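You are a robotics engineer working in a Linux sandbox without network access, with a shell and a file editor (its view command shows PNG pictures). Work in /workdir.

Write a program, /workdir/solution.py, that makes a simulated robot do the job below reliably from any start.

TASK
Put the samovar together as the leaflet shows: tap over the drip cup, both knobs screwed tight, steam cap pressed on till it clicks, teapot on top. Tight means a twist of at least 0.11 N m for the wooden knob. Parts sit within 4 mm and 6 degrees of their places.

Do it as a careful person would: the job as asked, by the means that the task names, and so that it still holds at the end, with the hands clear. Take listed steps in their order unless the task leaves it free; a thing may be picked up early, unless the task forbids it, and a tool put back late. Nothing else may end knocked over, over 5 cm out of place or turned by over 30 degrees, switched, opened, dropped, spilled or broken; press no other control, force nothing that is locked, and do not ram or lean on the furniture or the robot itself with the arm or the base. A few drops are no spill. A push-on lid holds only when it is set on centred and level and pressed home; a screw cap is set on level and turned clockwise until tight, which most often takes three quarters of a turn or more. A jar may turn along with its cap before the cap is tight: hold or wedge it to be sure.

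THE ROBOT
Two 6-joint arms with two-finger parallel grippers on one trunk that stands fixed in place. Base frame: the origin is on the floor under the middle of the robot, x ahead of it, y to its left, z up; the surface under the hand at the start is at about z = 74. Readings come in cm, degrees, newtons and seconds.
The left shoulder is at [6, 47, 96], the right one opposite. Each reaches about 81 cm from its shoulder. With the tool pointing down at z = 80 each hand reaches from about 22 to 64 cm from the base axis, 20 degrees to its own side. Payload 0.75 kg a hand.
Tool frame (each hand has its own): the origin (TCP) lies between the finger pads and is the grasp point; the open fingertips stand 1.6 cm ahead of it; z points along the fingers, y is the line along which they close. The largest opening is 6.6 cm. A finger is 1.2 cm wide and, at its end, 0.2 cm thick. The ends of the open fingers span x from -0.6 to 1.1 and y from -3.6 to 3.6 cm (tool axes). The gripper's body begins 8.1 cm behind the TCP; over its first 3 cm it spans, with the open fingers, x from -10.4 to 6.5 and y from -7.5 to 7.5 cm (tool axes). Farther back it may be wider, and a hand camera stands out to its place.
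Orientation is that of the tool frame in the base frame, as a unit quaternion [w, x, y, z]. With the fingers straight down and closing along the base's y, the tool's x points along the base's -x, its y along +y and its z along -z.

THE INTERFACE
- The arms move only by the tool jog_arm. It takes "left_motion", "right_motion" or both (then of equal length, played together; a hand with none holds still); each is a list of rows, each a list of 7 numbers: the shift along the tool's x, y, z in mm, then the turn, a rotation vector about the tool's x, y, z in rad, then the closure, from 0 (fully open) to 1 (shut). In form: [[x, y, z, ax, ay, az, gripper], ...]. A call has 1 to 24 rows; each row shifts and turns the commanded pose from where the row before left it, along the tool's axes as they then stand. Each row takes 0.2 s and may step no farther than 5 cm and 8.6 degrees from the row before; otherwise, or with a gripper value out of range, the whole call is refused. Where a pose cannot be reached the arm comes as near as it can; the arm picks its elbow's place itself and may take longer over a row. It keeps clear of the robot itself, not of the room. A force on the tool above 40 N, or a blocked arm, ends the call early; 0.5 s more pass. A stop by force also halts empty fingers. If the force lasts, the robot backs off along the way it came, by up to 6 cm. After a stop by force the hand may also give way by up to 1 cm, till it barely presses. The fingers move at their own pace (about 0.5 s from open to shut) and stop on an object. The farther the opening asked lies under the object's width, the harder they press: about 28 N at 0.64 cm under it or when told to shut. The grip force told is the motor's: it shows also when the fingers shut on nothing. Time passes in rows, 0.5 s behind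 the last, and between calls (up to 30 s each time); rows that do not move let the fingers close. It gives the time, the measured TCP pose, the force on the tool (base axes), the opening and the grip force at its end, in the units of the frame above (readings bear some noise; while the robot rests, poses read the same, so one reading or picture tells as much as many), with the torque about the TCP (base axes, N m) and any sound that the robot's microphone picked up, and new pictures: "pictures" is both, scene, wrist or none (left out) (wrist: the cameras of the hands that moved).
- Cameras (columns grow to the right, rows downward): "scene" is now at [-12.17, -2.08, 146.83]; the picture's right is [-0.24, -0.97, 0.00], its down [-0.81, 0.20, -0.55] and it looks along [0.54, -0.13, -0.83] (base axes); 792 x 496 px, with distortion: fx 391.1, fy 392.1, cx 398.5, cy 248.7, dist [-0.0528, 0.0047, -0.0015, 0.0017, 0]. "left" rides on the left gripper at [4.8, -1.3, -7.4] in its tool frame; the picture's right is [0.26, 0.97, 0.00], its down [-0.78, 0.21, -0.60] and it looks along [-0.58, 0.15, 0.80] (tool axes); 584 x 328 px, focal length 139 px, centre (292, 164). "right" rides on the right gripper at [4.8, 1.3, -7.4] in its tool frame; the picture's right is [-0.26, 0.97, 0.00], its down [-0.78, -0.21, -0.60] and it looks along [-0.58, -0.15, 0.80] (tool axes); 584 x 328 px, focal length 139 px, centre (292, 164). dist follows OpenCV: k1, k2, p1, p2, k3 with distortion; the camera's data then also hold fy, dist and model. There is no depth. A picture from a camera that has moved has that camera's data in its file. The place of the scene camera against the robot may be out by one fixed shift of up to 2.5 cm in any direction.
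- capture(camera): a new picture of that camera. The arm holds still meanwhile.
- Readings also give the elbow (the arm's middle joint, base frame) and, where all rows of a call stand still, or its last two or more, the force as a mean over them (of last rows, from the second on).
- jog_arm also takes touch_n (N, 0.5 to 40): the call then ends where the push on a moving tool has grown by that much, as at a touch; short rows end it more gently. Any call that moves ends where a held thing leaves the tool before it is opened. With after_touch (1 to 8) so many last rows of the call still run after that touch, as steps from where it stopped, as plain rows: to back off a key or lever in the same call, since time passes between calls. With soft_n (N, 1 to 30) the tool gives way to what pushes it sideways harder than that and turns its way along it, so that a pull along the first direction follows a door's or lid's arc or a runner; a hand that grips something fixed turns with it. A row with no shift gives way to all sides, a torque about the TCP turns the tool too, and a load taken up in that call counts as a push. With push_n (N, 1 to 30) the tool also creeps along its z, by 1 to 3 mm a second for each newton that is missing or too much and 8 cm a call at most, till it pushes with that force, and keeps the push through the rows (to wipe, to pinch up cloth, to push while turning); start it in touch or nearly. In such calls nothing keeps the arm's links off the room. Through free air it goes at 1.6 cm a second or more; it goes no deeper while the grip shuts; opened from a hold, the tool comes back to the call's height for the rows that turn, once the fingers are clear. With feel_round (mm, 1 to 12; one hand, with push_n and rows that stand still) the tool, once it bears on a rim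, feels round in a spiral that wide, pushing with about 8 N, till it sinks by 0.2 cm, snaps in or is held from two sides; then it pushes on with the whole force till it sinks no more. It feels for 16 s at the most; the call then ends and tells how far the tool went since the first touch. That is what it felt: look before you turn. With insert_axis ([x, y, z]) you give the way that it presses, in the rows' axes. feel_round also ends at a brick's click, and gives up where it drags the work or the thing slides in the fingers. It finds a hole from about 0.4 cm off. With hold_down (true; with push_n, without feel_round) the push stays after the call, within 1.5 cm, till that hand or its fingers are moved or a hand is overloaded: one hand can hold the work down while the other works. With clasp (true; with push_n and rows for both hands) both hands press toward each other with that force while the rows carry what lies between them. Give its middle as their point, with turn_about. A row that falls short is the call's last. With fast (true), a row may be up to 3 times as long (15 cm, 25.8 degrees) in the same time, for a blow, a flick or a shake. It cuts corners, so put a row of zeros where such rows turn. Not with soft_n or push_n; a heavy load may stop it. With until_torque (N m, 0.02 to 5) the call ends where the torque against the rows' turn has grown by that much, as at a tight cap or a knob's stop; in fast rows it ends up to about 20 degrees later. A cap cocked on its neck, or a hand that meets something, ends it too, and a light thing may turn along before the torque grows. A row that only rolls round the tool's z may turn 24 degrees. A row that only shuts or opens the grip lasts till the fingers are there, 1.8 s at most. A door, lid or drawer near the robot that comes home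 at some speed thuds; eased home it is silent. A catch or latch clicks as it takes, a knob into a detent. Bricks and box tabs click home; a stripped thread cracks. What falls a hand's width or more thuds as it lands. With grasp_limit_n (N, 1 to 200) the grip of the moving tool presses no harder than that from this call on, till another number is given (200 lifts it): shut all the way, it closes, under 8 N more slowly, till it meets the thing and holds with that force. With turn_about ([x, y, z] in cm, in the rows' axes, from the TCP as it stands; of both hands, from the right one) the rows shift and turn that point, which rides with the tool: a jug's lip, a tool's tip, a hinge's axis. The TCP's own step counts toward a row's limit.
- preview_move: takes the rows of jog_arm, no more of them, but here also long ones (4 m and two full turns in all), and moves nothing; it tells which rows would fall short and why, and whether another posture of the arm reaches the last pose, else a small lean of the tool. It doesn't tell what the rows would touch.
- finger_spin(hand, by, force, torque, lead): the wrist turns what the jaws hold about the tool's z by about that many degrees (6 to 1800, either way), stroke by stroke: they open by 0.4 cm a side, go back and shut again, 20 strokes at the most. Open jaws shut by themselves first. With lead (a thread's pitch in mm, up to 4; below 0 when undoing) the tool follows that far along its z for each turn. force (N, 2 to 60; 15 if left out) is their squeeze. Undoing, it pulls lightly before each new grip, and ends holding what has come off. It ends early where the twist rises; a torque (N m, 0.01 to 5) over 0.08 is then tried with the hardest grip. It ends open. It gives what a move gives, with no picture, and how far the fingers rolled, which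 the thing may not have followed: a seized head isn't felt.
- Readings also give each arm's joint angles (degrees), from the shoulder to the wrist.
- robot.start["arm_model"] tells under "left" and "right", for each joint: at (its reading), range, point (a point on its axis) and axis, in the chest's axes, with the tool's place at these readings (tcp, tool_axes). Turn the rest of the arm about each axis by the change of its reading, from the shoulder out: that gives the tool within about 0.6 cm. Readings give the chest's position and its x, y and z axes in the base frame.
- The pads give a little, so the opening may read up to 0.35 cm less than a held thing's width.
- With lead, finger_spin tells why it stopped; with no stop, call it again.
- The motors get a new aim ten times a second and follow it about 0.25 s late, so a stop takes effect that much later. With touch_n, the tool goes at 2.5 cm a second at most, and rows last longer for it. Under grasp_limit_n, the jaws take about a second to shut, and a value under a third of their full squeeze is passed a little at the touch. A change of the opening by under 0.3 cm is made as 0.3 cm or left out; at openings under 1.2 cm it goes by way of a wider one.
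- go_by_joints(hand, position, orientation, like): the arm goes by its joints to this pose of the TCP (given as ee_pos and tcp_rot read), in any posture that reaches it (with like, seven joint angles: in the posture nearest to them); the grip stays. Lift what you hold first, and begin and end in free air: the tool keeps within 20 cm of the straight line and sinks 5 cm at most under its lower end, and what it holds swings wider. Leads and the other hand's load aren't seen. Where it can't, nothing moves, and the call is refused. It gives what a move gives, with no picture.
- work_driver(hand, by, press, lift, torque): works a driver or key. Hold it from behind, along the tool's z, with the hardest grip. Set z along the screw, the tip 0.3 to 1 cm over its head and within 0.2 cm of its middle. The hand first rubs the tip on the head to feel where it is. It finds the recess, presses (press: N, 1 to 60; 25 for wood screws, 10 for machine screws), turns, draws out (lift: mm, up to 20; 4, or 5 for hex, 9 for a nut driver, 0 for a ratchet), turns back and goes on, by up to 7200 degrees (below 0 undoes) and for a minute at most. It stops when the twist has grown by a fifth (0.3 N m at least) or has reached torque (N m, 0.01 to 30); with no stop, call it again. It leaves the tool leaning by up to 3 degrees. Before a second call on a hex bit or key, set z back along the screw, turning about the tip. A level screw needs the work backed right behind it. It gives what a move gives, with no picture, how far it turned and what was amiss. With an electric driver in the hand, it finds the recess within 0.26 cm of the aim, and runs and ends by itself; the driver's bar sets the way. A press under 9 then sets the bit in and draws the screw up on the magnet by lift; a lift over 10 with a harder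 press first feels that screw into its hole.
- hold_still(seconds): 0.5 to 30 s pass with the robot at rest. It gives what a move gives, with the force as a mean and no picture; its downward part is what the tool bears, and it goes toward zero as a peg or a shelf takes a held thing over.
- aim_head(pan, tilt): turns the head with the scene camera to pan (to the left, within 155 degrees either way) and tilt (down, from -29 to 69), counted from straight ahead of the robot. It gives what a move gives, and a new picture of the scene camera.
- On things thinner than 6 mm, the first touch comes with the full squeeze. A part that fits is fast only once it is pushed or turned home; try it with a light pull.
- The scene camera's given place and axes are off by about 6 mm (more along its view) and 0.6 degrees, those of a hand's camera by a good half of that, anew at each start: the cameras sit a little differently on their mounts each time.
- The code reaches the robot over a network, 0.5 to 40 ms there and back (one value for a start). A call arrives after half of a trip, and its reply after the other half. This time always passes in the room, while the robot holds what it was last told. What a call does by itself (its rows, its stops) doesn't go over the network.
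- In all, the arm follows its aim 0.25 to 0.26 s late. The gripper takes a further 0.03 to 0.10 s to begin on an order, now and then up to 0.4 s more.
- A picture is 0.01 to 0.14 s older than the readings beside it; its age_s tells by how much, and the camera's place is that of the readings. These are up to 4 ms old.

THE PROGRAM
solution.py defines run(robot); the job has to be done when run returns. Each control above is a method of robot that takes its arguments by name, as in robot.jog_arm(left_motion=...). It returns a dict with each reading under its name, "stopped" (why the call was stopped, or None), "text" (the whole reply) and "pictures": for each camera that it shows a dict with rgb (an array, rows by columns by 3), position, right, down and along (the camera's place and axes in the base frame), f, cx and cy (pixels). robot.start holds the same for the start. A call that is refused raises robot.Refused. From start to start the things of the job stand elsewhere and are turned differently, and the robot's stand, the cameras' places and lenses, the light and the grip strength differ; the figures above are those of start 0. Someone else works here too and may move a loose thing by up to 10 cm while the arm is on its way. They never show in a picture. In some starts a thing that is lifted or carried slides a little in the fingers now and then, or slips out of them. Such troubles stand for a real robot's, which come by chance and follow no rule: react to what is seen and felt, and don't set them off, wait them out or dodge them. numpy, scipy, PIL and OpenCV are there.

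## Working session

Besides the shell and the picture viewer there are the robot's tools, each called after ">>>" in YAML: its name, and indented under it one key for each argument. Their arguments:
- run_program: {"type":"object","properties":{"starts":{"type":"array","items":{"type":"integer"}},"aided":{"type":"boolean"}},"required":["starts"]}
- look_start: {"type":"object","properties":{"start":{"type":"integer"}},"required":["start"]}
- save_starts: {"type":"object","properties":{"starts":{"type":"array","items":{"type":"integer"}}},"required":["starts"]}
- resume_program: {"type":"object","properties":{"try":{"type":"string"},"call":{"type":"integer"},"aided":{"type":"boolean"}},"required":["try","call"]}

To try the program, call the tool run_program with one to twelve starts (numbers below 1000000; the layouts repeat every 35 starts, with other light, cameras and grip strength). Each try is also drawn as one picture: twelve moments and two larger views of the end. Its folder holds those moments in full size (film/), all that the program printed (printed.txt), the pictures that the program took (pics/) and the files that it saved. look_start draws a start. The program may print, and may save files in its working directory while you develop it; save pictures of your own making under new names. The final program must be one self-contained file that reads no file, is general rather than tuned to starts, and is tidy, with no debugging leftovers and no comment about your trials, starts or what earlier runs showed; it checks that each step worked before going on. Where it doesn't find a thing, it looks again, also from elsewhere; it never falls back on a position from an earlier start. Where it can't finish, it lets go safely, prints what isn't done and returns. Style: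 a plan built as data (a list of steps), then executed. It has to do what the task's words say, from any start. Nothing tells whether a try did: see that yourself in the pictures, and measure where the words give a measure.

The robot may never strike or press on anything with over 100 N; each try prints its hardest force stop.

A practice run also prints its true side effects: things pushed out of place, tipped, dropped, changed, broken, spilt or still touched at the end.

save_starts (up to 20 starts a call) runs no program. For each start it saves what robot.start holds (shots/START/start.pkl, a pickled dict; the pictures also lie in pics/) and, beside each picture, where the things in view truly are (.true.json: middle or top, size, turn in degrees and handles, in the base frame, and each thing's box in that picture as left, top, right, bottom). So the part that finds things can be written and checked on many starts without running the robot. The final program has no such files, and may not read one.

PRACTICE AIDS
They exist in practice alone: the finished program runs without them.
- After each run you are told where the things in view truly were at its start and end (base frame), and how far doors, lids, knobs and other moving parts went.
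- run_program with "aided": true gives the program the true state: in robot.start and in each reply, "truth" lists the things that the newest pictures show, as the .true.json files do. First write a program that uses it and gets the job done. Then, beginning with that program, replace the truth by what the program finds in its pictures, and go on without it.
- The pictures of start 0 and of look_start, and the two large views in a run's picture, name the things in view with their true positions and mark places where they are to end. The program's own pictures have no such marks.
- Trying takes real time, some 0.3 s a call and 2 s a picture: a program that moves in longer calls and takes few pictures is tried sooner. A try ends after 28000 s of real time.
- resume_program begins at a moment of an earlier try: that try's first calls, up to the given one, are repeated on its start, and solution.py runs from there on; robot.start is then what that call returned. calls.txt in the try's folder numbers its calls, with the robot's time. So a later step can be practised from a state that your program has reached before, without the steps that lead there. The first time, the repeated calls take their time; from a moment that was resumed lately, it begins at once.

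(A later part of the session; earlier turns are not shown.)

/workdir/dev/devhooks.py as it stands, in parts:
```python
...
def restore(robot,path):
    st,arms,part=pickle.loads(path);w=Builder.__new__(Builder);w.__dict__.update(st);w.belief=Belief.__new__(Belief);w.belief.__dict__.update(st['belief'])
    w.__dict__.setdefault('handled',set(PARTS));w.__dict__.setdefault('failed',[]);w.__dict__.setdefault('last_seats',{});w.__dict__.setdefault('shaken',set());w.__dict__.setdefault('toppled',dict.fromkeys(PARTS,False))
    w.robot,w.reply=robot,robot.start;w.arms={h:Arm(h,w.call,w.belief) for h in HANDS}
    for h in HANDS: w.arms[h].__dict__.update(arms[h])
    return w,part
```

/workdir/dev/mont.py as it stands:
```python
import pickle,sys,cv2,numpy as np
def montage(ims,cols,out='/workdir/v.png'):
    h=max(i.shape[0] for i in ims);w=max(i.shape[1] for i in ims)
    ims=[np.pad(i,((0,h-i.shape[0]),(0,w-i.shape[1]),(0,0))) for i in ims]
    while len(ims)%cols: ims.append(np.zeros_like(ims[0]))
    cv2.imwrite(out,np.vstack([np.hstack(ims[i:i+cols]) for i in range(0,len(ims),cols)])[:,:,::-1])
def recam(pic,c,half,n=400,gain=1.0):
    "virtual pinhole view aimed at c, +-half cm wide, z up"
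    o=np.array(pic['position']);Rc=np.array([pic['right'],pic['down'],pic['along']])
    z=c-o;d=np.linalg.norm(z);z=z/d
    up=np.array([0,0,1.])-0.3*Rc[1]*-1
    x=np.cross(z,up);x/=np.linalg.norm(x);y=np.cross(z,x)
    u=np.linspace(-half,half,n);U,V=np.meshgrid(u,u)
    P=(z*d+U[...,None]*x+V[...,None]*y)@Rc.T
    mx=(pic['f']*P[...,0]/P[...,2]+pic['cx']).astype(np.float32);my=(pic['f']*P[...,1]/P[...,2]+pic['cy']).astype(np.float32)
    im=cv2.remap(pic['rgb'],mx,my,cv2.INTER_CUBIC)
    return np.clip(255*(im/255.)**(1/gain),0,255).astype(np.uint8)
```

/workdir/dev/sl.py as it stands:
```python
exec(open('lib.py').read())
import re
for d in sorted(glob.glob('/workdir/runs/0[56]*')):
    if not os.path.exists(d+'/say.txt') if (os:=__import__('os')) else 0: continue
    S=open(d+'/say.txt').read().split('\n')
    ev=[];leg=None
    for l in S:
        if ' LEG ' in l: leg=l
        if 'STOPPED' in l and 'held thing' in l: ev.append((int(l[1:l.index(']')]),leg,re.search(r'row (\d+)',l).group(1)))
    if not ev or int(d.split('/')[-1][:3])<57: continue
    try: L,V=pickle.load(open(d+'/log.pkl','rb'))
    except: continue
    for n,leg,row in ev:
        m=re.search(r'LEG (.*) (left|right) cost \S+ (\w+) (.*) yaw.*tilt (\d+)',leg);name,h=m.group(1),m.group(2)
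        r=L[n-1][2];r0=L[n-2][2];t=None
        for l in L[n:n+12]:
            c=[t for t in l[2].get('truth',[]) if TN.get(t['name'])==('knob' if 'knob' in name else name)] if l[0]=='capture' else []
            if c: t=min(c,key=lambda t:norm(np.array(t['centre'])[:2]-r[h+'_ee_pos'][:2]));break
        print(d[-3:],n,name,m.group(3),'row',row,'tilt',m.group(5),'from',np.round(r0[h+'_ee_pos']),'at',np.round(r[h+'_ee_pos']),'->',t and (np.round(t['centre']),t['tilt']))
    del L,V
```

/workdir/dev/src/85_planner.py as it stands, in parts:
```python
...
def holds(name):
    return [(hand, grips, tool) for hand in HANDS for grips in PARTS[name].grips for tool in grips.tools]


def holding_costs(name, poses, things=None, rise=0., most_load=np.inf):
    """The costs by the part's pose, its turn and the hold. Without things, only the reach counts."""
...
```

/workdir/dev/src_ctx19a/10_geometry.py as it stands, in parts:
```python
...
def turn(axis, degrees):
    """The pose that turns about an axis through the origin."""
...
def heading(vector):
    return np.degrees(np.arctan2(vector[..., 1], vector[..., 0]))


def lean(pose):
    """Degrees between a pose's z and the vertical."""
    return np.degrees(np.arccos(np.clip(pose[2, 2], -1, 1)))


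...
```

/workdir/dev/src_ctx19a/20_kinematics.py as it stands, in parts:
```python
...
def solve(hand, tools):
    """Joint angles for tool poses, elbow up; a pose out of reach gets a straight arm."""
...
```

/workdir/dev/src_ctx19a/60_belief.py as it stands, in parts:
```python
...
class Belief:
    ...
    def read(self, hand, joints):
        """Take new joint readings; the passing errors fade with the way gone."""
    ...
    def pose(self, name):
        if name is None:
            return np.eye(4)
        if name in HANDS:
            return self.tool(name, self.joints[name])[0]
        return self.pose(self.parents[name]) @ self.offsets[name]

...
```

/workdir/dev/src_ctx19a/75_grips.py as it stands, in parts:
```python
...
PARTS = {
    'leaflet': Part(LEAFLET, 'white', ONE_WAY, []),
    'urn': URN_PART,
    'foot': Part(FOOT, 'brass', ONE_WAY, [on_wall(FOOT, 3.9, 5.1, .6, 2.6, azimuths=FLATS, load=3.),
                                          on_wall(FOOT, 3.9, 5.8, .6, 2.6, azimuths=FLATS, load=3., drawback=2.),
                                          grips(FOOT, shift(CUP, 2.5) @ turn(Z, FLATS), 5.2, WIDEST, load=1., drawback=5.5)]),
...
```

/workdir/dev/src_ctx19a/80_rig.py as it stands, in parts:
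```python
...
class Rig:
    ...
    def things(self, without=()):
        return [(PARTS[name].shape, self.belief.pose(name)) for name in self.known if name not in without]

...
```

```bash
cd /workdir/dev; cat src/65_room.py; ./g.sh 065_start320 380 425 "tap key" | head -50
```

```text
# ---------------------------------------------------------------- room

PLATFORM_FRONT, PLATFORM_TOP, PLATFORM_MARGIN = 18., 83.3, 1.
MOST_TORQUE = 10.55  # N m with which the shoulder still lifts


def shape_gaps(shape, points):
    """Distances from points in a shape's own frame to its solid."""
    x, y, radius, bottom, top, bore = shape.solid.T
    reach = np.hypot(points[..., :1] - x, points[..., 1:2] - y)
    out = np.maximum(reach - radius, bore - reach)
    up = np.maximum(points[..., 2:] - top, bottom - points[..., 2:])
    return np.where((out > 0) & (up > 0), np.hypot(out, up), np.maximum(out, up)).min(-1)


def shape_balls(shape):
    """Balls on the rims and walls of a shape's drums."""
    return np.array([(x + (radius - .2) * np.cos(angle), y + (radius - .2) * np.sin(angle), z, .2)
                     for x, y, radius, bottom, top, _ in shape.solid
                     for angle in np.linspace(0, 2 * np.pi, int(3 + 2.5 * radius), endpoint=False)
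                     for z in np.linspace(bottom + .2, top - .2, int(1.7 + (top - bottom) / 3))])


def middle_of(shape, pose):
    return pose[:3, 3] + pose[:3, 2] * shape.height / 2


def clearance(points, radii, things, fixtures=True, enough=4.):
    """The least gap from each set of balls to things (shape, pose) and to the table and the robot's platform."""
    gaps = np.full(points.shape[:-1], 99.)
    if fixtures:
        ahead, above = points[..., 0] - PLATFORM_FRONT, points[..., 2] - PLATFORM_TOP
        gaps = np.minimum(points[..., 2] - TABLE, np.maximum(ahead, above) - PLATFORM_MARGIN)
    for shape, pose in things:
        near = norm(points - middle_of(shape, pose), axis=-1) < np.hypot(shape.radius, shape.height / 2) + radii + enough
        if near.any():
            gaps[near] = np.minimum(gaps[near], shape_gaps(shape, apply(inv(pose), points[near])))
    return np.minimum((gaps - radii).min(-1), enough)


class Route:
    """Ways for an arm, with the balls and the load (N) on its tool, from one set of joint angles to another among things.

    A way is a list of stretches, each a row of joint angles that the arm passes without a halt.
    """

    def __init__(self, hand, start, goal, balls, load, things):
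        self.hand, self.start, self.goal, self.balls, self.load, self.things = hand, start, goal, balls, load, things
        self.ends = chain(hand, np.array([start, goal]))[-1]
        self.end_gaps = clearance(*arm_balls(hand, np.array([start, goal]), balls), things, enough=2.5) - .3
        self.shortfalls = {}

    def needed(self, joints):
        """The gap to keep; less near an end that has less."""
        distances = norm(chain(self.hand, joints)[-1][..., None, :3, 3] - self.ends[:, :3, 3], axis=-1)
        return np.minimum((self.end_gaps + .3 * distances).min(-1), 2.5)

    def shortfall(self, start, end):
        key = start.tobytes() + end.tobytes()
        if key not in self.shortfalls:
            joints = np.linspace(start, end, int(abs((end - start) * JOINT_SWEEP).sum() / 1.5) + 2)
            self.shortfalls[key] = (self.needed(joints) - clearance(*arm_balls(self.hand, joints, self.balls), self.things)).max(initial=0)
        return self.shortfalls[key]

    def short_way(self):
        """The shortest clear way with at most one corner over each end; None if there is none."""
        def corners(tool):
            inward = unit((SHOULDERS[self.hand] - tool[:3, 3]) * [1, 1, 0])
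            tools = [shift(inward * back + Z * up) @ tool for up in (0, 4, 8, 13, 19, 26) for back in (0, 4, 10, 18)]
            return [[]] + [[corner] for corner in solve(self.hand, np.array(tools[1:])) if leeway(corner) > -3]

        paths = [[self.start, *first, *second, self.goal] for first, second in itertools.product(*map(corners, self.ends))]
        paths.sort(key=lambda path: norm(np.diff(path, axis=0) * JOINT_SWEEP, axis=1).sum() + 3 * len(path))
        best, least = None, .7
        for path in paths:
            legs = list(zip(path, path[1:]))
            if least and all(self.shortfall(*leg) < least for leg in legs[::2] + legs[1::2]):
                best, least = [np.linspace(*leg, 9) for leg in legs], max(self.shortfall(*leg) for leg in legs)
        return best

    def safe_way(self, risk):
        """The clear way with the least risk, which is told for tool poses; if it can, it keeps the load from tipping."""
        steps = strides(chain(self.hand, np.linspace(self.start, self.goal, 9))[-1])
        shares = np.linspace(0, 1, int(max(norm(steps[:, :2].sum(0)) / 3, norm(steps[:, 3:], axis=1).sum() / .2)) + 3)
        first, last = self.ends
        *_, sine, cosine = Rotation.from_matrix(last[:3, :3] @ first[:3, :3].T).as_quat()
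        twist = np.degrees(steps[:, 5].sum())
        twist += wrap(np.degrees(2 * np.arctan2(sine, cosine)) - twist)
        tipping = between(first, turn(Z, -twist) @ last)
        level = np.array([turn(Z, twist * share) @ nudge(first, tipping * share) for share in shares])
        for tools in (level, chain(self.hand, np.linspace(self.start, self.goal, len(shares)))[-1]):
            path = self.thread(tools, risk)
            if len(path) and all(self.shortfall(*leg) < .7 for leg in zip(path, path[1:])):
                say('  safe way', tools is level)  #dev
                return [path]
        say('  NO safe way')  #dev
        return None

    def thread(self, tools, risk):
        """The joint angles of the cheapest way through a grid of places round the straight line, with the tool turned as in tools."""
        first, last = self.ends[:, :3, 3]
        count = int(abs(last[2] - first[2]) / 3) + 2
        levels = np.sort(np.r_[np.linspace(first[2], last[2], count), max(first[2], last[2]) + np.arange(3, 19, 3)])
        sideways = np.outer(np.arange(-15, 16, 3), turn(Z, heading(last - first))[:3, 1])
        grid = np.tile(tools[:, None, None], (1, len(sideways), len(levels), 1, 1))
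        grid[..., :3, 3] = np.linspace(first, last, len(tools))[:, None, None] + sideways[:, None]
        grid[..., 2, 3] = levels
        joints = solve(self.hand, grid)
        costs = np.ravel([risk(poses) + self.crowding(angles) for poses, angles in zip(grid, joints)])
        cells, joints = np.indices(grid.shape[:3]).reshape(3, -1).T, joints.reshape(-1, 6)
        pairs = cKDTree(cells).query_pairs(1.8, output_type='ndarray')
        pairs = pairs[np.isfinite(costs[pairs]).all(1) & (np.ptp(joints[pairs], axis=1).max(1) < 40)]
        graph = csr_matrix((costs[pairs].sum(1) * norm(np.ptp(cells[pairs], axis=1), axis=1), pairs.T), (len(costs),) * 2)
        source, target = (norm(grid - end, axis=(-1, -2)).argmin() for end in self.ends)
        onward, nodes = csgraph.dijkstra(graph, False, target, True)[1], [source]
        while onward[nodes[-1]] >= 0:
            nodes.append(onward[nodes[-1]])
        path = joints[nodes]
        path[1:-1] = (path[:-2] + 2 * path[1:-1] + path[2:]) / 4
        return path if len(path) > 1 else []

    def crowding(self, joints):
        """What speaks against these joint angles for their nearness to things, to the joints' limits and to the shoulder's."""
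        balls, needed, slack = arm_balls(self.hand, joints, self.balls), self.needed(joints), leeway(joints)
        spare, ends = clearance(*balls, self.things, False, 6) - needed, np.array([self.start, self.goal])
        strength = torques(self.hand, ends, self.load)[:, 1].max(initial=MOST_TORQUE) - torques(self.hand, joints, self.load)[..., 1]
        free = (spare > 0) & (clearance(*balls, []) > needed - .4) & (slack > leeway(ends).min(initial=0) - 3) & (strength > -.05)
        return np.where(free, 12 * np.exp(-spare.clip(0) / 1.2) + 3 * np.exp(-slack.clip(0) / 5) + 3 * np.exp(-strength.clip(0) / .3), np.inf)
[380] settled [0.13 -0.11 1.29 -0.67 -0.06 0.12] T c [33.4, -0.5, 89.7] tilt 1 yaw -84.0 be [0.19 -0.21 -0.17]
[386] poke [0. 0.] True [-0.02 0.1 0.1 0.24 0.48 0.12] T c [33.4, -0.4, 88.5] tilt 0 yaw -84.0 be [0.04 -0.1 -0.15]
[386] sunk 0.70
[387] turn urn False -5.9
[387] turn teapot True -0.1
[387] down [-0.04 0.12 0.08 0.32 0.55 -0.47]
[391] turn urn False 6.2
[391] turn teapot True 0.2
[391] placed urn [-0.03 0.15 -0. 0.05 -0.12 -0.21] T c [33.3, -0.4, 88.3] tilt 0 yaw -84.0 be [0.13 -0.05 -0.06]
[391] yaw doubt urn 10.397418427750418
[394] turn urn True 2.0
[394] turn ring lid True -0.4
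[394] turn teapot True 1.1
[394] misfit urn [-0.13 0.07 0. 0.32 -0.01 1.73] T c [33.3, -0.4, 88.3] tilt 0 yaw -84.0 be [0.22 -0.08 -0.06]
[394] aside 0.1250203313916423
[394] STEP tap key t 693.0
[394] LEG tap key left cost 1.9 True [47. 21. 74.] -> [25. -1. 83.] yaw 96 lean 0 tilt 0
[397] spot tap key ok d19 sh0.65 n79/79 sur0.7 [-0.01 0.08 0.06] [-0.3 -0.1 0.5] tf [-0.24 0.17 -0.12] yaw -0 tilt 0
[399] spot tap key ok d17 sh0.55 n88/88 sur0.8 [-0.04 -0.01 0.1] [-0.3 -0.1 0.6] tf [-0.2 0.24 -0.16] yaw -1 tilt 0
[402] pick tap key left miss [-0.02 0.01 -0.01 0. 0. -0.] [-32.21 39.61 82.52 0.94 58.81 -63.58] T c [47.2, 21.0, 77.1] tilt 0 yaw -149.0 be [0.24 -0.22 0.06]
[407] spot tap key ok d14 sh0.50 n50/53 sur0.7 [0.1 0.07 0.03] [1. -1.6 0.2] tf [-0.29 0.1 -0.06] yaw -0 tilt 0
[407] in hand [-0.04 0. -0.01 0.03 -0.87 0.01] T c [47.3, 21.0, 80.2] tilt 0 yaw -149.0 be [0.27 -0.14 0.06]
[407] safe way True
[408] STOPPED jog_arm stopped in row 7 (left hand): the held thing left the tool; the commanded pose is now the measured one
[408] TROUBLE the left arm was stopped: stopped in row 7 (left hand): the held thing left the tool; the commanded pose is now the measured one
[411] STEP tap key t 718.4
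[414] turn urn True 0.0
[414] turn ring lid True -0.4
[414] turn teapot True 1.0
[417] turn urn False 0.1
[417] spot tap key ok d36 sh0.72 n109/109 sur0.1 [0.01 -0. -0.06] [0.2 0.1 -0.2] tf [-1.83 -4. 0.] yaw 2 tilt 99
[417] TROUBLE no way leads the tap key to its seat
[422] turn urn True -0.0
[422] turn ring lid True -0.4
[422] turn teapot True 1.0
[422] spot tap key ok d93 sh0.64 n73/73 sur0.4 [-0.1 -0.02 -0.01] [-0. -0.1 1.4] tf [-1.73 -3.97 -0.05] yaw 1 tilt 99
[422] STEP tap key t 741.8
[422] TROUBLE no way leads the tap key to its seat
[424] STEP tap key t 745.5
[424] TROUBLE no way leads the tap key to its seat
[425] STEP tap key t 747.2
[425] TROUBLE no way leads the tap key to its seat
```

```bash
cd /workdir/dev; cat > tr1.py <<'E'
exec(open('lib.py').read())
class R: start={}
w,part=restore(R,open(sys.argv[1],'rb').read())
name='tap key'
for n in w.known: p=w.belief.pose(n); print(n,p[:3,3].round(1),round(heading(p[:3,0])),round(lean(p)), round(heading(p[:3,2])))
P=w.belief.pose(name)
hs=holds(name)
c0=holding_costs(name,P[None])[0];c1=holding_costs(name,P[None],w.things([name]))[0]
for k,(h,g,t) in enumerate(hs):
    for j in range(2):
        T=P@turn(Z,PARTS[name].turns[j])@t
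        if abs(T[2,1])<.14 and T[2,2]<-.5: print(k,h,g.width,j,round(180-lean(T)),round(heading(T[:3,2])),c0[j,k].round(1),c1[j,k].round(1),solve(h,T).round())
E
python3 tr1.py ../runs/065_start320/ck422.pkl
```

```text
leaflet [ 79. -22.  74.] -90 0 0
urn [37.3 -0.1 79.3] -84 0 -180
foot [37.2 -0.2 73.9] -86 0 -40
ring lid [ 55.8 -19.4  74. ] -99 0 158
teapot [ 40.9 -48.9  74. ] -130 0 18
crown [ 52.5 -39.5  74. ] 0 0 166
key block [30.3 35.8 74. ] -90 0 -145
grate [37.2 -0.2 78.3] -86 0 6
teapot lid [56.2 40.4 74. ] 57 0 120
ash pan [37.2 -0.2 76.1] -86 0 -29
tap key [44.2 19.  75.3] 26 100 -64
first knob [ 46.  -27.8  74. ] -59 0 -92
second knob [44.4 35.3 74. ] -129 0 179
steam cap [25.7 23.9 74. ] 0 0 22
15 left 3.2 1 0 -63 4.1 inf [-39.  47.  75.  -0.  57.  25.]
16 left 3.2 1 46 116 inf inf [-44.  85.  11.  17. 127.  24.]
17 left 3.2 1 52 116 inf inf [-45.  86.  11.  20. 131.  25.]
18 left 3.2 0 52 116 inf inf [ -45.   86.   11.   20.  131. -154.]
19 left 3.2 0 46 116 inf inf [ -44.   84.   11.   17.  127. -155.]
20 left 3.2 0 0 -63 4.6 inf [ -38.   46.   77.   -0.   56. -155.]
36 right 3.2 1 0 -63 inf inf [ 57.  79.  11.  -0.  90. 121.]
37 right 3.2 1 46 116 inf inf [ 46.  84.  11.  45.  72. 100.]
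38 right 3.2 1 52 116 inf inf [45. 86. 11. 52. 71. 96.]
39 right 3.2 0 52 116 inf inf [ 45.  86.  11.  52.  71. -84.]
40 right 3.2 0 46 116 inf inf [ 46.  84.  11.  45.  72. -80.]
41 right 3.2 0 0 -63 inf inf [ 57.  79.  11.  -0.  90. -59.]
```

```bash
cd /workdir/dev; cat src/20_kinematics.py; python3 sl.py 2>/dev/null | grep -i "key" | tail -40 | cut -c1-200
```

```text
# ---------------------------------------------------------------- kinematics
# Joint angles are in degrees, counted alike for both arms.

HANDS = ('left', 'right')
SHOULDERS = {'left': np.array([6, 47, 96.]), 'right': np.array([6, -47, 96.])}
READING_SIGNS = {'left': np.array([-1, 1, 1, -1, 1, -1]), 'right': np.ones(6)}
JOINT_AXES = np.array([Z, Y, Y, Z, Y, Z])
UPPER_ARM, FOREARM, HAND_LENGTH = np.array([5.955, 0, 30]), 30, 19.97
LINKS = [shift(0, 0, 0), shift(0, 0, 0), shift(UPPER_ARM), shift(0, 0, FOREARM), shift(0, 0, 0), shift(0, 0, 0)]
LOWEST, HIGHEST = np.array([-100, -70, 22, -100, 12, -165]), np.array([100, 71.5, 165, 100, 122, 165])
END_STOPS = np.array([[-175, -104, 0, -175, -105, -175], [175, 70, 175, 175, 126, 175]])
JOINT_SWEEP = np.array([.9, .9, .7, .3, .35, .15])  # cm of the hand for a degree
DOWN = np.diag([-1., 1, -1, 1])


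def chain(hand, joints):
    """The frames of the six joints and of the tool."""
    frames = [shift(SHOULDERS[hand])]
    for k, (link, axis) in enumerate(zip(LINKS, JOINT_AXES)):
        frames.append(frames[-1] @ link @ turn(axis, joints[..., k]))
    return frames[1:] + [frames[-1] @ shift(0, 0, HAND_LENGTH)]


def jacobian(frames):
    """The tool's nudge for one degree of each joint."""
    axes = np.array([frame[:3, :3] @ axis for frame, axis in zip(frames, JOINT_AXES)])
    levers = frames[-1][:3, 3] - np.array([frame[:3, 3] for frame in frames[:6]])
    return np.radians(np.hstack([np.cross(axes, levers), axes]).T)


def solve(hand, tools):
    """Joint angles for tool poses, elbow up; a pose out of reach gets a straight arm."""
    wrist = tools[..., :3, 3] - HAND_LENGTH * tools[..., :3, 2] - SHOULDERS[hand]
    upper, crook = norm(UPPER_ARM), np.arctan2(UPPER_ARM[0], UPPER_ARM[2])
    bend = np.arccos(np.clip(((wrist ** 2).sum(-1) - upper ** 2 - FOREARM ** 2) / (2 * upper * FOREARM), -1, 1))
    pitch = (np.arctan2(norm(wrist[..., :2], axis=-1), wrist[..., 2]) - crook
             - np.arctan2(FOREARM * np.sin(bend), upper + FOREARM * np.cos(bend)))
    waist, shoulder, elbow = heading(wrist), np.degrees(pitch), np.degrees(bend + crook)
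    rest = turn(Y, -shoulder - elbow) @ turn(Z, -waist) @ tools
    return np.stack([waist, shoulder, elbow, heading(rest[..., :2, 2]), np.degrees(np.arccos(np.clip(rest[..., 2, 2], -1, 1))),
                     heading(rest[..., 2, :2] * [-1, 1])], -1)


def torques(hand, joints, load):
    """What the arm's weight and a load (N) at the tool put on each joint, in N m."""
    frames = chain(hand, joints)
    weights = [(2, 8.85), (3, 7.65), (6, 2.45 + load)]
    return np.stack([sum(weight * np.cross(frames[at][..., :3, 3] - frames[k][..., :3, 3], frames[k][..., :3, :3] @ axis)[..., 2]
                         for at, weight in weights if at > k) for k, axis in enumerate(JOINT_AXES)], -1) / 100


def leeway(joints):
    """Degrees to the nearest limit of the working range."""
    return np.minimum(joints - LOWEST, HIGHEST - joints).min(-1)


def read_pose(reply, hand):
    pose = shift(reply[hand + '_ee_pos'])
    pose[:3, :3] = Rotation.from_quat(np.roll(reply[hand + '_tcp_rot'], -1)).as_matrix()
    return pose


def read_joints(reply, hand):
    """The joint readings, made finer by the tool's pose, which is told with more digits."""
    joints = np.delete(reply[hand + '_joint angles'], 2) * READING_SIGNS[hand]
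    frames, weights = chain(hand, joints), np.array([200, 200, 200, 1500, 1500, 1500])
    slopes = jacobian(frames) * weights[:, None]
    miss = between(frames[-1], read_pose(reply, hand)) * weights
    return joints + np.linalg.solve(slopes.T @ slopes + 900 * np.eye(6), slopes.T @ miss)
256 322 tap key True row 5 tilt 0 from [30. 43. 80.] at [30. 43. 82.] -> (array([30., 43., 77.]), 0)
295 377 tap key True row 9 tilt 0 from [36. 36. 82.] at [47. 24. 82.] -> (array([37., 26., 75.]), 99)
320 408 tap key True row 7 tilt 0 from [47. 21. 82.] at [39. 23. 88.] -> (array([45., 16., 75.]), 99)
```

```bash
cd /workdir/dev; cat sl.py; python3 sl.py 2>/dev/null | sed 's/array//; s/\. / /g; s/\.,/,/g; s/\.\]/]/g' | cut -c1-130
```

```text
exec(open('lib.py').read())
import re
for d in sorted(glob.glob('/workdir/runs/0[56]*')):
    if not os.path.exists(d+'/say.txt') if (os:=__import__('os')) else 0: continue
    S=open(d+'/say.txt').read().split('\n')
    ev=[];leg=None
    for l in S:
        if ' LEG ' in l: leg=l
        if 'STOPPED' in l and 'held thing' in l: ev.append((int(l[1:l.index(']')]),leg,re.search(r'row (\d+)',l).group(1)))
    if not ev or int(d.split('/')[-1][:3])<57: continue
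    try: L,V=pickle.load(open(d+'/log.pkl','rb'))
    except: continue
    for n,leg,row in ev:
        m=re.search(r'LEG (.*) (left|right) cost \S+ (\w+) (.*) yaw.*tilt (\d+)',leg);name,h=m.group(1),m.group(2)
        r=L[n-1][2];r0=L[n-2][2];t=None
        for l in L[n:n+12]:
            c=[t for t in l[2].get('truth',[]) if TN.get(t['name'])==('knob' if 'knob' in name else name)] if l[0]=='capture' else []
            if c: t=min(c,key=lambda t:norm(np.array(t['centre'])[:2]-r[h+'_ee_pos'][:2]));break
        print(d[-3:],n,name,m.group(3),'row',row,'tilt',m.group(5),'from',np.round(r0[h+'_ee_pos']),'at',np.round(r[h+'_ee_pos']),'->',t and (np.round(t['centre']),t['tilt']))
    del L,V
256 32 urn False row 14 tilt 20 from [50 29 93] at [49 29 94] -> (([50, 32, 83]), 0)
256 322 tap key True row 5 tilt 0 from [30 43 80] at [30 43 82] -> (([30, 43, 77]), 0)
271 1208 teapot True row 13 tilt 29 from [ 49 -18  97] at [ 39   1 113] -> (([ 52, -34,  78]), 67)
282 134 urn False row 5 tilt 20 from [ 26  47 109] at [ 26  47 109] -> (([50, 35, 83]), 0)
289 901 teapot True row 9 tilt 30 from [ 36 -37  85] at [ 48 -24  93] -> (([ 45, -36,  78]), 106)
295 263 grate True row 13 tilt 1 from [ 35 -25  80] at [ 30 -18  80] -> (([ 30, -20,  75]), 0)
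295 377 tap key True row 9 tilt 0 from [36 36 82] at [47 24 82] -> (([37, 26, 75]), 99)
295 949 crown True row 5 tilt 10 from [ 49 -57  79] at [ 49 -57  83] -> (([ 54, -56,  76]), 0)
299 209 ash pan True row 7 tilt 0 from [50 52 79] at [40 47 85] -> (([45, 50, 75]), 0)
299 454 first knob True row 8 tilt 0 from [31  2 96] at [31  2 96] -> (([32,  1, 95]), 0)
300 879 teapot True row 5 tilt 30 from [ 46 -42  83] at [ 46 -42  86] -> (([ 46, -42,  78]), 0)
302 88 second knob False row 9 tilt 45 from [38 28 85] at [40 35 85] -> (([38, 26, 75]), 92)
302 688 steam cap True row 15 tilt 30 from [ 36 -19  92] at [ 35 -16  94] -> (([ 46, -10,  75]), 93)
307 804 crown True row 5 tilt 20 from [ 62 -38  79] at [ 62 -38  83] -> (([ 60, -34,  76]), 0)
309 1055 teapot lid True row 5 tilt 30 from [ 22 -19  77] at [ 22 -19  80] -> (([ 22, -18,  76]), 0)
313 461 ring lid False row 8 tilt 30 from [ 26 -47 109] at [ 26 -47 109] -> (([44,  3, 76]), 0)
323 561 ring lid True row 9 tilt 40 from [ 68 -12  81] at [59 -6 93] -> (([63, -8, 76]), 0)
323 1056 teapot True row 11 tilt 48 from [ 52  -1 105] at [ 42   6 114] -> (([ 67, -28,  78]), 180)
320 408 tap key True row 7 tilt 0 from [47 21 82] at [39 23 88] -> (([45, 16, 75]), 99)
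324 28 urn False row 5 tilt 20 from [56 36 91] at [56 35 95] -> (([59, 36, 83]), 0)
324 261 ash pan True row 17 tilt 8 from [ 40 -27  79] at [ 47 -13  82] -> (([ 47, -15,  75]), 0)
324 957 crown True row 8 tilt 20 from [ 57 -26  82] at [ 51 -19  89] -> (([ 52, -20,  76]), 0)
325 88 second knob False row 12 tilt 2 from [30 21 79] at [37 38 85] -> (([33, 46, 75]), 92)
```

```bash
cd /workdir/dev; grep -n "STEP\|TROUBLE\|LEG\|STOPPED" ../runs/065_start325/say.txt | sed -n 8,50p | cut -c1-150
```

```text
207:[94] LEG second knob left cost 13.6 False [33. 48. 75.] -> [48. 54. 75.] yaw -88 lean 92 tilt 22
242:[119] LEG second knob left cost 6.8 False [48. 54. 75.] -> [41. 51. 74.] yaw -130 lean 0 tilt 45
278:[145] TROUBLE not in sight: tap key
292:[149] STEP foot t 273.4
338:[169] STEP ash pan t 314.2
339:[169] LEG ash pan right cost 1.7 True [26. -5. 74.] -> [37.  2. 76.] yaw -111 lean 0 tilt 8
391:[211] STEP grate t 385.0
392:[211] LEG grate right cost 0.7 True [ 36. -12.  74.] -> [37.  2. 78.] yaw -65 lean 0 tilt 10
449:[245] STEP urn t 430.3
450:[245] LEG urn left cost 1.6 True [57. 35. 74.] -> [37.  2. 79.] yaw -95 lean 0 tilt 30
728:[466] STEP tap key t 686.0
729:[466] LEG tap key left cost 2.2 True [25. 44. 74.] -> [25.  3. 83.] yaw -96 lean 0 tilt 10
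737:[470] TROUBLE the tap key has moved
738:[472] STEP tap key t 697.7
739:[472] LEG tap key left cost 2.2 True [25. 46. 74.] -> [25.  3. 84.] yaw 84 lean 0 tilt 10
747:[476] TROUBLE the tap key does not show where it was
759:[481] STEP tap key t 723.0
774:[482] LEG tap key left cost 4.2 True [25. 44. 74.] -> [25.  3. 83.] yaw -96 lean 0 tilt 10
782:[485] TROUBLE the tap key has moved
783:[487] STEP tap key t 732.6
784:[487] LEG tap key left cost 3.8 True [25. 46. 74.] -> [25.  3. 83.] yaw 84 lean 0 tilt 0
793:[490] TROUBLE the tap key has moved
794:[491] STEP tap key t 740.8
795:[491] LEG tap key left cost 3.2 True [26. 47. 74.] -> [25.  3. 83.] yaw -96 lean 0 tilt 10
803:[494] TROUBLE the tap key has moved
815:[497] STEP tap key t 752.4
816:[497] LEG tap key left cost 3.5 True [27. 46. 74.] -> [25.  3. 83.] yaw 84 lean 0 tilt 0
823:[501] TROUBLE the tap key does not show where it was
824:[502] STEP tap key t 767.3
839:[505] LEG tap key left cost 6.2 True [25. 44. 74.] -> [25.  3. 83.] yaw 84 lean 0 tilt 48
845:[508] TROUBLE the tap key does not show where it was
846:[509] STEP tap key t 785.6
861:[511] LEG tap key left cost 7.8 True [25. 44. 74.] -> [25.  3. 83.] yaw -96 lean 0 tilt 0
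868:[514] TROUBLE the tap key has moved
880:[517] STEP tap key t 800.5
881:[517] LEG tap key left cost 5.4 True [26. 46. 74.] -> [25.  3. 83.] yaw -96 lean 0 tilt 0
888:[521] TROUBLE the tap key does not show where it was
889:[522] STEP tap key t 816.4
904:[525] LEG tap key left cost 8.7 True [25. 44. 74.] -> [25.  3. 83.] yaw 84 lean 0 tilt 48
910:[528] TROUBLE the tap key does not show where it was
```

```bash
cd /workdir/dev; cat src/77_finder.py src/80_rig.py | grep -v "#dev"
```

```text
# ---------------------------------------------------------------- finder

PLAIN = 1.  # likeness and share of marks, added, from which a part counts as found


def tones(picture):
    """Masks of a picture by material, judged against the green of the table, and the stretch that the table covers."""
    rgb = cv2.GaussianBlur(picture.rgb, (0, 0), .6) + 4
    green = (rgb[..., 1] > 1.17 * rgb[..., 0]) & (rgb[..., 1] > rgb[..., 2]) & (picture.free > 0)
    ratio = np.log(rgb / np.median(rgb[green if green.any() else ~green], 0))
    light = ratio[..., 1]
    red, blue = ratio[..., 0] - light, ratio[..., 2] - light
    grey, black = (red > .14) & (red < .6) & (blue > -.05), (light < -.55) & (blue > -.25) & (red + blue > .1) & (red < .5)
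    table = (red < .14) & (abs(blue) < .3) & (light < .4) & ~black & (picture.free > 0)
    _, labels, sizes, _ = cv2.connectedComponentsWithStats(cv2.erode(table.astype(np.uint8), np.ones((3, 3))))
    stretch = np.isin(labels, 1 + np.flatnonzero(sizes[1:, 4] > sizes[1:, 4].max(initial=0) / 6)).astype(np.uint8)
    if stretch.any():
        cv2.fillConvexPoly(stretch, cv2.convexHull(cv2.findNonZero(stretch)), 1)
    return {'table': table, 'stretch': stretch, 'black': black,
            'steel': grey & (abs(light) < .6), 'white': grey & (light > .35),
            'brass': (blue < -.45) & (red > .1) & (red < .8 - .3 * (blue + .45)),
            'brown': (red > .5) & (light < -.1) & (blue > -1.2), 'wood': (red > .45) & (light > -.3) & (abs(blue + .45) < .35)}


def hide_platform(picture):
    pixels = np.indices(picture.free.shape[::-1]).T
    picture.free[picture.on_level(pixels, PLATFORM_TOP)[:, 0].reshape(picture.free.shape) < PLATFORM_FRONT - .5] = 0


def values_at(image, picture, points):
    """An image's values where points show; 0 where they don't."""
    pixels = picture.project(points)
    shown = picture.sees(pixels)
    column, row = np.moveaxis(np.rint(pixels * shown[..., None]).astype(int), -1, 0)
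    return image[row, column] * shown


def hulls(picture, shape, pose, margin=0.):
    """The outlines, in pixels, of a shape's drums that lie ahead of the camera."""
    circle = turn(Z, range(0, 360, 30))[:, :3, 0]
    drums = [apply(pose, np.vstack([circle * (radius + margin) + (x, y, z) for z in (bottom - margin, top + margin)]))
             for x, y, radius, bottom, top, _ in shape.solid]
    drums = [drum[(drum - picture.pose[:3, 3]) @ picture.pose[:3, 2] > 1] for drum in drums]
    return [cv2.convexHull(np.rint(picture.project(drum).clip(-3e3, 3e3)).astype(np.int32)) for drum in drums if len(drum)]


def covered(picture, things):
    """A copy of the picture without the things (shape, pose) that are accounted for."""
    rest = copy.copy(picture)
    rest.free = picture.free.copy()
    for shape, pose in things:
        for hull in hulls(picture, shape, pose, .3):
            cv2.fillConvexPoly(rest.free, hull, 0)
    return rest


def likeness(picture, masks, part, pose):
    """How well a part's silhouette is filled with its material and surrounded by table; at most 1."""
    layers = np.zeros((3, *picture.free.shape), np.uint8)
    for layer, margin in zip(layers, (-.1, .15, .8 + part.shape.radius / 15)):
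        for hull in hulls(picture, part.shape, pose, margin):
            cv2.fillConvexPoly(layer, hull, 1)
    left, top, width, height = cv2.boundingRect(layers[2])
    box = np.s_[top:top + height, left:left + width]
    inside, edge, near, free = (image[box] > 0 for image in (*layers, picture.free))
    own, other = masks[part.tone][box], ~masks['table'][box]
    if (inside & free).sum() < .55 * inside.sum() + 5 or not (near & ~edge & free).any():
        return -1.
    return (.6 * own + .4 * other)[inside & free].mean() - (.6 * own + .6 * other)[near & ~edge & free].mean() - .3 * (~free[inside]).mean()


def candidates(picture, masks, part, rest, middle, span):
    """Poses on the table within span of middle at which a part would show in its own colour."""
    shape, centre = part.shape, apply(rest, part.shape.height / 2 * Z[None])
    pitch = np.clip(shape.radius / 5, .4, 1)
    places = np.mgrid[-span:span:pitch, -span:span:pitch, :1].reshape(3, -1).T + [*middle, 0]
    places = places[(places[:, 0] > PLATFORM_FRONT - 2) & (places[:, 0] < 85) & (abs(places[:, 1]) < 65)]
    fill = cv2.blur(((.7 * masks[part.tone] + .3 * ~masks['table']) * masks['stretch']).astype(np.float32), (3, 3))
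    core = centre * Z + np.vstack([np.eye(3), -np.eye(3)]) * min(shape.radius / 2, 4)
    places = places[values_at(fill, picture, core + places[:, None]).mean(1) > .3]
    period = 360 / len(part.turns) if on_end(rest) else 360
    yaws = np.arange(0, period if period > 15 and shape is not LID else 1, min(80 / shape.radius, 22.5))
    poses = np.concatenate([placed_at(places + yaw * Z, shift(-centre[0, :2], 0) @ rest) for yaw in yaws])
    points = shape_balls(shape)[:, :3]
    merits = values_at(fill, picture, apply(poses, points[::len(points) // 50 + 1])).mean(1)
    middles, chosen = np.tile(places, (len(yaws), 1)), []
    for _ in range(6):
        if merits.max(initial=0) > .35:
            near = np.flatnonzero(norm(middles - middles[merits.argmax()], axis=1) < shape.radius + 1)
            near = near[np.argsort(-merits[near])]
            best_by_yaw = np.unique(near // len(places), return_index=True)[1]
            chosen += list(poses[np.union1d(near[:30:3], near[best_by_yaw * (not on_end(rest))])])
            merits[near] = 0
    return sorted(chosen, key=lambda pose: -likeness(picture, masks, part, pose))


def swung(shape, pose, yaw):
    """A pose turned about the vertical through the middle of the shape's axis."""
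    middle = middle_of(shape, pose)
    return shift(middle) @ turn(Z, yaw) @ shift(-middle) @ pose


def evidence(share, seen):
    """What a fit's marks say for it; those that are missing speak against it."""
    return seen * (share - .4)


def locate(picture, masks, part, rests, middle, span):
    """A part's pose on the table as fitted, and as it rests exactly; None where it doesn't show plainly."""
    def fit(start):
        pose, _, share, seen = refine(picture, part.shape, start, start, spread(1, .1, 1.5, 12))
        return likeness(picture, masks, part, pose), share, seen, pose

    found = []
    for rest in rests:
        fits = [fit(pose) for pose in candidates(picture, masks, part, rest, middle, span)[:4 if on_end(rest) else 8]]
        alike, share, _, pose = max(fits, key=lambda fit: fit[0] + fit[1], default=(-1, 0, 0, None))
        if alike + share > .5 and (part.turns != ANY_TURN or not on_end(pose)):
            if part.shape is LID:
                fits = [fit(best_turn(picture, lid_pins(), pose, 180)[0])]
            else:
                fits += [fit(swung(part.shape, pose, yaw)) for yaw in np.arange(0, 360, 15 if part.shape.radius > 6 else 30)]
            most = max(fit[2] for fit in fits)
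            alike, share, _, pose = max(fits, key=lambda fit: fit[0] + evidence(*fit[1:3]) / most)
        if alike + share > PLAIN:
            found.append((alike + share, pose, placed_at(np.array([[*pose[:2, 3], heading((pose @ inv(rest))[:3, 0])]]), rest)[0]))
    return max(found, key=lambda fit: fit[0])[1:] if found else None


def vanished(picture, masks, shape, pose):
    """Whether bare table shows where a thing should be."""
    inside = np.zeros_like(picture.free)
    for hull in hulls(picture, shape, pose, -.1):
        cv2.fillConvexPoly(inside, hull, 1)
    shown = inside & picture.free > 0
    return shown.sum() > .3 * inside.sum() + 10 and masks['table'][shown].mean() > .65


def table_points(picture, masks, reach):
    """Places at which a picture shows the table, up to reach times as far from the camera as that is high."""
    rows, columns = np.nonzero(cv2.erode((masks['table'] & masks['stretch']).astype(np.uint8), np.ones((5, 5)))[::3, ::3])
    points = picture.on_level(np.c_[np.r_[columns, 0], np.r_[rows, 0]] * 3, TABLE)[:-1]
    return points[norm(points - picture.pose[:3, 3], axis=1) < reach * (picture.pose[2, 3] - TABLE), :2]


def locate_leaflet(picture, masks):
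    """The leaflet's pose, from the line on which its white face meets the table; None if there is none."""
    poses = placed_at(np.mgrid[55:95., -50:51:2, -135:-44:3].reshape(3, -1).T, shift(0, 0, TABLE))
    along = np.linspace(-20, 20, 14)
    face = apply(poses, np.array([(x, -9.65 + .45 * z, z) for x in along for z in (.5, 3)]))
    front = apply(poses, np.array([(x, -10.6, 0) for x in along] + [(x, -9, 0) for x in (-24, -22.5, 22.5, 24)]))
    merits = values_at(masks['white'], picture, face).mean(1) + values_at(masks['table'], picture, front).mean(1)
    return poses[merits.argmax()] if merits.max() > 1.3 else None
# ---------------------------------------------------------------- rig

PARKED = {hand: solve(hand, shift(26, SHOULDERS[hand][1], 109) @ DOWN) for hand in HANDS}
MODEL_ERROR = spread(.035, .05, .3, .3)
SLIPPED, PUSHED = spread(.6, .6, 6, 6), spread(2, .03, .2, 8)
SHOWN, FAINT = .45, .35  # the shares of its marks from which a part counts as seen, at once or where no other pose fits better
SMALL = 4.  # the radius under which a picture tells little of a part in the hand or on its seat


class Rig:
    """The robot's arms and cameras, and what they have shown so far."""

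    def __init__(self, robot):
        self.robot, self.belief, self.reply = robot, Belief(), robot.start
        self.known, self.fastened, self.handled, self.snaps = [], [], set(), 0
        self.twins, self.last_seats, self.toppled = {}, {}, dict.fromkeys(PARTS, False)
        for hand in HANDS:
            self.belief.read(hand, read_joints(robot.start, hand))
            mount = inv(read_pose(robot.start, hand)) @ Picture(robot.start['pictures'][hand]).pose
            self.belief.enter(hand + ' camera', mount, spread(.3, .35, .25, .25), hand)
        self.arms = {hand: Arm(hand, self.call, self.belief) for hand in HANDS}

    def call(self, control, **arguments):
        try:
            self.reply = getattr(self.robot, control)(**arguments)
        except self.robot.Refused as refusal:
            raise Trouble(f'a move was refused: {refusal}') from None
        self.snaps += any(sound in (self.reply.get('heard') or '') for sound in ('snap', 'click'))
        for hand in HANDS:
            self.belief.read(hand, read_joints(self.reply, hand))
        return self.reply

    def enter(self, name, offset, doubt, parent=None):
        self.belief.enter(name, offset, doubt, parent)
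        self.known = [other for other in PARTS if other in self.known or other == name]

    def things(self, without=()):
        return [(PARTS[name].shape, self.belief.pose(name)) for name in self.known if name not in without]

    def play(self, name, slide, swing):
        """The covariance of a held part's slip between the pads, by so many cm and degrees."""
        pads = self.belief.pose(self.belief.parents[name]) @ shift(PAD)
        x, y, z = pads[:3, :3].T
        swinging = one_way(np.cross(y, self.belief.pose(name)[:3, 3] - pads[:3, 3]), y) * np.radians(swing) ** 2
        return one_way(x * slide, 0, 0, 0) + one_way(z * slide, 0, 0, 0) + swinging

    def picture(self, source):
        """A new picture of the scene camera or of a hand's, with the robot itself masked."""
        shot = self.robot.capture(camera=source)
        picture = Picture(shot['pictures'][source], self.belief.pose(source + ' camera'))
        picture.camera = source + ' camera'
        if source in HANDS:
            for hull, side in itertools.product(FINGER_HULLS, (1, -1)):
                corners = apply(self.arms[source].tool, (np.array(hull) + Y * self.reply[source + '_width'] / 2) * [1, side, 1])
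                cv2.fillConvexPoly(picture.free, cv2.convexHull(np.clip(picture.project(corners), -3e3, 3e3).astype(np.int32)), 0)
            picture.free = cv2.erode(picture.free, np.ones((5, 5)))
            picture.free[285:] = 0
        hide_platform(picture)
        balls = [ball for hand in HANDS if hand != source for ball in zip(*arm_balls(hand, self.arms[hand].joints, hand_balls(WIDEST)))]
        return covered(picture, [(Shape(0, [], [(0, 0, radius, -radius, radius)]), shift(middle)) for middle, radius in balls])

    def calibrate(self, hand, data):
        """Learn where a hand's camera sits from a picture of its open fingers."""
        picture = Picture(data)
        picture.camera = hand + ' camera'
        self.spot(picture, hand, finger_shape(hand), needed=.6)

    def spot(self, picture, name, shape, starts=None, needed=SHOWN, slack=np.zeros((6, 6))):
        """Fit a thing from the best of starts, or near where it is believed; slack is the covariance of an unnoticed move.

        Returns the share of its marks that show, and learns from the fit if that is over needed. None: it is out of view.
        """
        picture.pose, prior = self.belief.pose(picture.camera), self.belief.pose(name)
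        screens = self.things([name])
        count = len(placed_marks(picture, shape, prior, screens)[0])
        if count < 18:
            return None
        doubt = self.belief.relation(name, picture.camera)[1]
        loose = 3 * (doubt + slack) + 4 * MODEL_ERROR
        fits = [refine(picture, shape, start, prior, loose, screens)
                for start in starts or likely_poses(picture, shape, prior, doubt + slack, screens)]
        pose, information, share, seen = max(fits, key=lambda fit: fit[2] * min(fit[3], count))
        error = MODEL_ERROR + one_way((prior - picture.pose)[:3, 3] * (.003 + .025 / shape.radius), 0, 0, 0)
        if shape is KEY:
            error = error + spin(prior, 5)
        if shape in (URN, LID, TEAPOT) and seen:
            looks, screens, turned, plain = self.find_turn(picture, name, pose, loose)
            angle = turn_from(prior, turned)
            jumped = abs(angle) > 1.5 + 2.5 * np.degrees(np.sqrt(doubt[5, 5]))
            if not plain or jumped and not fits_better(picture, looks, turned, turned @ turn(Z, -angle), screens):
                turned, error = pose, error + spin(prior, 50)
            elif jumped:
                slack = slack + spin(prior, angle)
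                loose = 3 * (doubt + slack) + 4 * MODEL_ERROR
            pose, information, share, seen = refine(picture, looks, turned, prior, loose, screens, ROUNDS[2:])
        step = between(prior, pose)
        surprise = step @ inv(loose) @ step
        if seen < .6 * count or surprise > 12:
            return 0.
        if share > needed:
            blur = inv(np.eye(6) + information @ error)
            if slack.any():
                self.belief.loosen(name, slack)
            self.belief.learn(name, picture.camera, blur @ information, blur @ (information + inv(loose)) @ step)
        return share

    def find_turn(self, picture, name, pose, doubt):
        """For a nearly round part: the shape to fit, what may hide it, its pose as best turned, and whether plainly so."""
        shape = PARTS[name].shape
        if shape is not LID:
            return shape, self.things([name]), *best_fitted_turn(picture, shape, pose, self.things([name]))
        knobs = [knob for knob in self.fastened if STEPS[knob].finish == 'screw']
        studs, screens = [STEPS[knob].seat[:2] for knob in knobs], self.things([name, *knobs])
        turned, plain = best_turn(picture, lid_pins(studs), pose, np.clip(80 * np.sqrt(doubt[5, 5]), 16, 50), screens)
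        if plain:
            return lid_pins(studs, LID_RINGS.edges), screens, turned, True
        return LID_RINGS, self.things([name]), pose, False

    def weigh_twin(self, picture, name):
        """Gather evidence on whether a part on the table stands as believed or the other way round."""
        shape, pose = PARTS[name].shape, self.belief.pose(name)
        picture.pose, poses = self.belief.pose(picture.camera), [pose, swung(shape, pose, 180)]
        if shape is LID:
            poses[1] = best_turn(picture, lid_pins(), poses[1], 165, self.things([name]))[0]
        fits = [refine(picture, shape, start, start, spread(.5, .1, 1, 3), self.things([name]))[2:] for start in poses]
        if max(share for share, _ in fits) > .45:
            self.twins[name] += evidence(*fits[0]) - evidence(*fits[1])
        if self.twins[name] < 0:
            self.belief.enter(name, poses[1], spread(.5, .03, .2, 4))
            self.twins[name] *= -1
        if self.twins[name] > 40:
            del self.twins[name]

    def find(self, picture, name, middle=(50, 0), span=66):
        """Search a picture for a part on the table, and take it up into the belief."""
        part, picture.pose = PARTS[name], self.belief.pose(picture.camera)
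        self.known = [other for other in self.known if other != name]
        rests = part.rests + part.falls * (name in self.handled)
        others = self.things([name, *self.belief.riders(name)])
        others += [(PARTS[lost].shape, self.belief.pose(STEPS[lost].onto) @ seat) for lost, seat in self.last_seats.items()]
        found = locate(covered(picture, others), tones(picture), part, rests, middle, span)
        if found:
            fitted, resting = found
            faceless = part.turns == ANY_TURN and on_end(resting)
            self.toppled[name] = part.turns == ONE_WAY and not on_end(resting)
            self.enter(name, resting, spread(2, .03, .2, .1 if faceless else 8))
            self.spot(picture, name, part.shape, [fitted], needed=.3)
            if part.turns == ONE_WAY or lean(resting) > 45 and part.shape is not CAP:
                self.twins[name] = 0.
                self.weigh_twin(picture, name)
        return bool(found)

    def gone(self, picture, name, share):
        """Whether a part on the table is plainly not where it was believed."""
        shape, pose, others = PARTS[name].shape, self.belief.pose(name), self.things([name])
        if shape is FOOT and share < .1 and 'urn' not in self.belief.riders(name):
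            if len(placed_marks(picture, shape, pose, others)[0]) > 60:
                return True
        return share <= SHOWN and vanished(covered(picture, others), tones(picture), shape, pose)

    def study(self, picture):
        """Learn from all parts in a picture; tells for each the share of its marks that show where it was believed."""
        eye, zoom = picture.pose[:3, 3], picture.focal[0] / 139
        reach = {name: norm(self.belief.pose(name)[:3, 3] - eye) / zoom for name in self.known}
        order = sorted(self.known, key=lambda name: reach[name] / PARTS[name].shape.radius ** .5)
        shares = {name: self.spot(picture, name, PARTS[name].shape) for name in order if reach[name] < 25 + 5 * PARTS[name].shape.radius}
        for name, share in shares.items():
            if share is None or self.belief.parents[name]:
                continue
            if self.gone(picture, name, share):
                shares[name] = float(self.find(picture, name, self.belief.pose(name)[:2, 3], 14))
            elif name in self.twins:
                self.weigh_twin(picture, name)
        return shares

    def look(self, source, name=None):
        """Learn from a new picture; tells whether the named part shows where it was believed or nearby. None: it is out of view."""
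        picture = self.picture(source)
        share = self.study(picture).get(name)
        if share is None:
            return None
        if share > SHOWN or name not in self.known:
            return bool(share > SHOWN)
        shape, parent = PARTS[name].shape, self.belief.parents[name]
        if parent in HANDS:
            moved = self.spot_slipped(picture, name, share)
        elif parent and shape.radius < SMALL and share > FAINT:
            return True
        else:
            slack = PUSHED if not parent else spin(self.belief.pose(name), 15) if shape is KEY else SLIPPED
            moved = (self.spot(picture, name, shape, needed=.55, slack=slack) or 0) > .55
        if moved or (shape.radius > SMALL or not parent) and (self.spot(picture, name, shape, needed=FAINT) or 0) > FAINT:
            return True
        return not parent and self.find(picture, name, self.belief.pose(name)[:2, 3], 14)

    def spot_slipped(self, picture, name, share):
        """Whether a held part shows better than by this share once it is taken to have slid or swung between the pads."""
        shape, pose, pads = PARTS[name].shape, self.belief.pose(name), self.belief.pose(self.belief.parents[name]) @ shift(PAD)
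        slides = np.array([shift(x, 0, z) for x, z in itertools.product((-.5, 0, .5), repeat=2)])
        guesses, needed = [(shape, slides, .4, 2)], .58
        if shape is CAP:
            guesses += [(CAP_BEFORE_BRASS, slides[[4]], .1, 1), (CAP_BEFORE_BRASS, slides, .4, 2)]
        if shape.radius > SMALL:
            guesses, needed = [(shape, np.vstack([slides, turn(Y, range(-44, 45, 4))]), .4, 16)], max(share + .08, .4)
        return any((self.spot(picture, name, looks, list(pads @ slips @ inv(pads) @ pose), needed, self.play(name, slide, swing)) or 0) > needed
                   for looks, slips, slide, swing in guesses)

    def watch(self, hand, name, creep):
        """Look at a held part, which may have crept by about so much in the fingers. False: a big one does not show."""
        self.belief.loosen(name, self.play(name, creep, 10 * creep))
        return self.look(hand, name) is not False or PARTS[name].shape.radius < SMALL or bool(self.look('scene', name))
```

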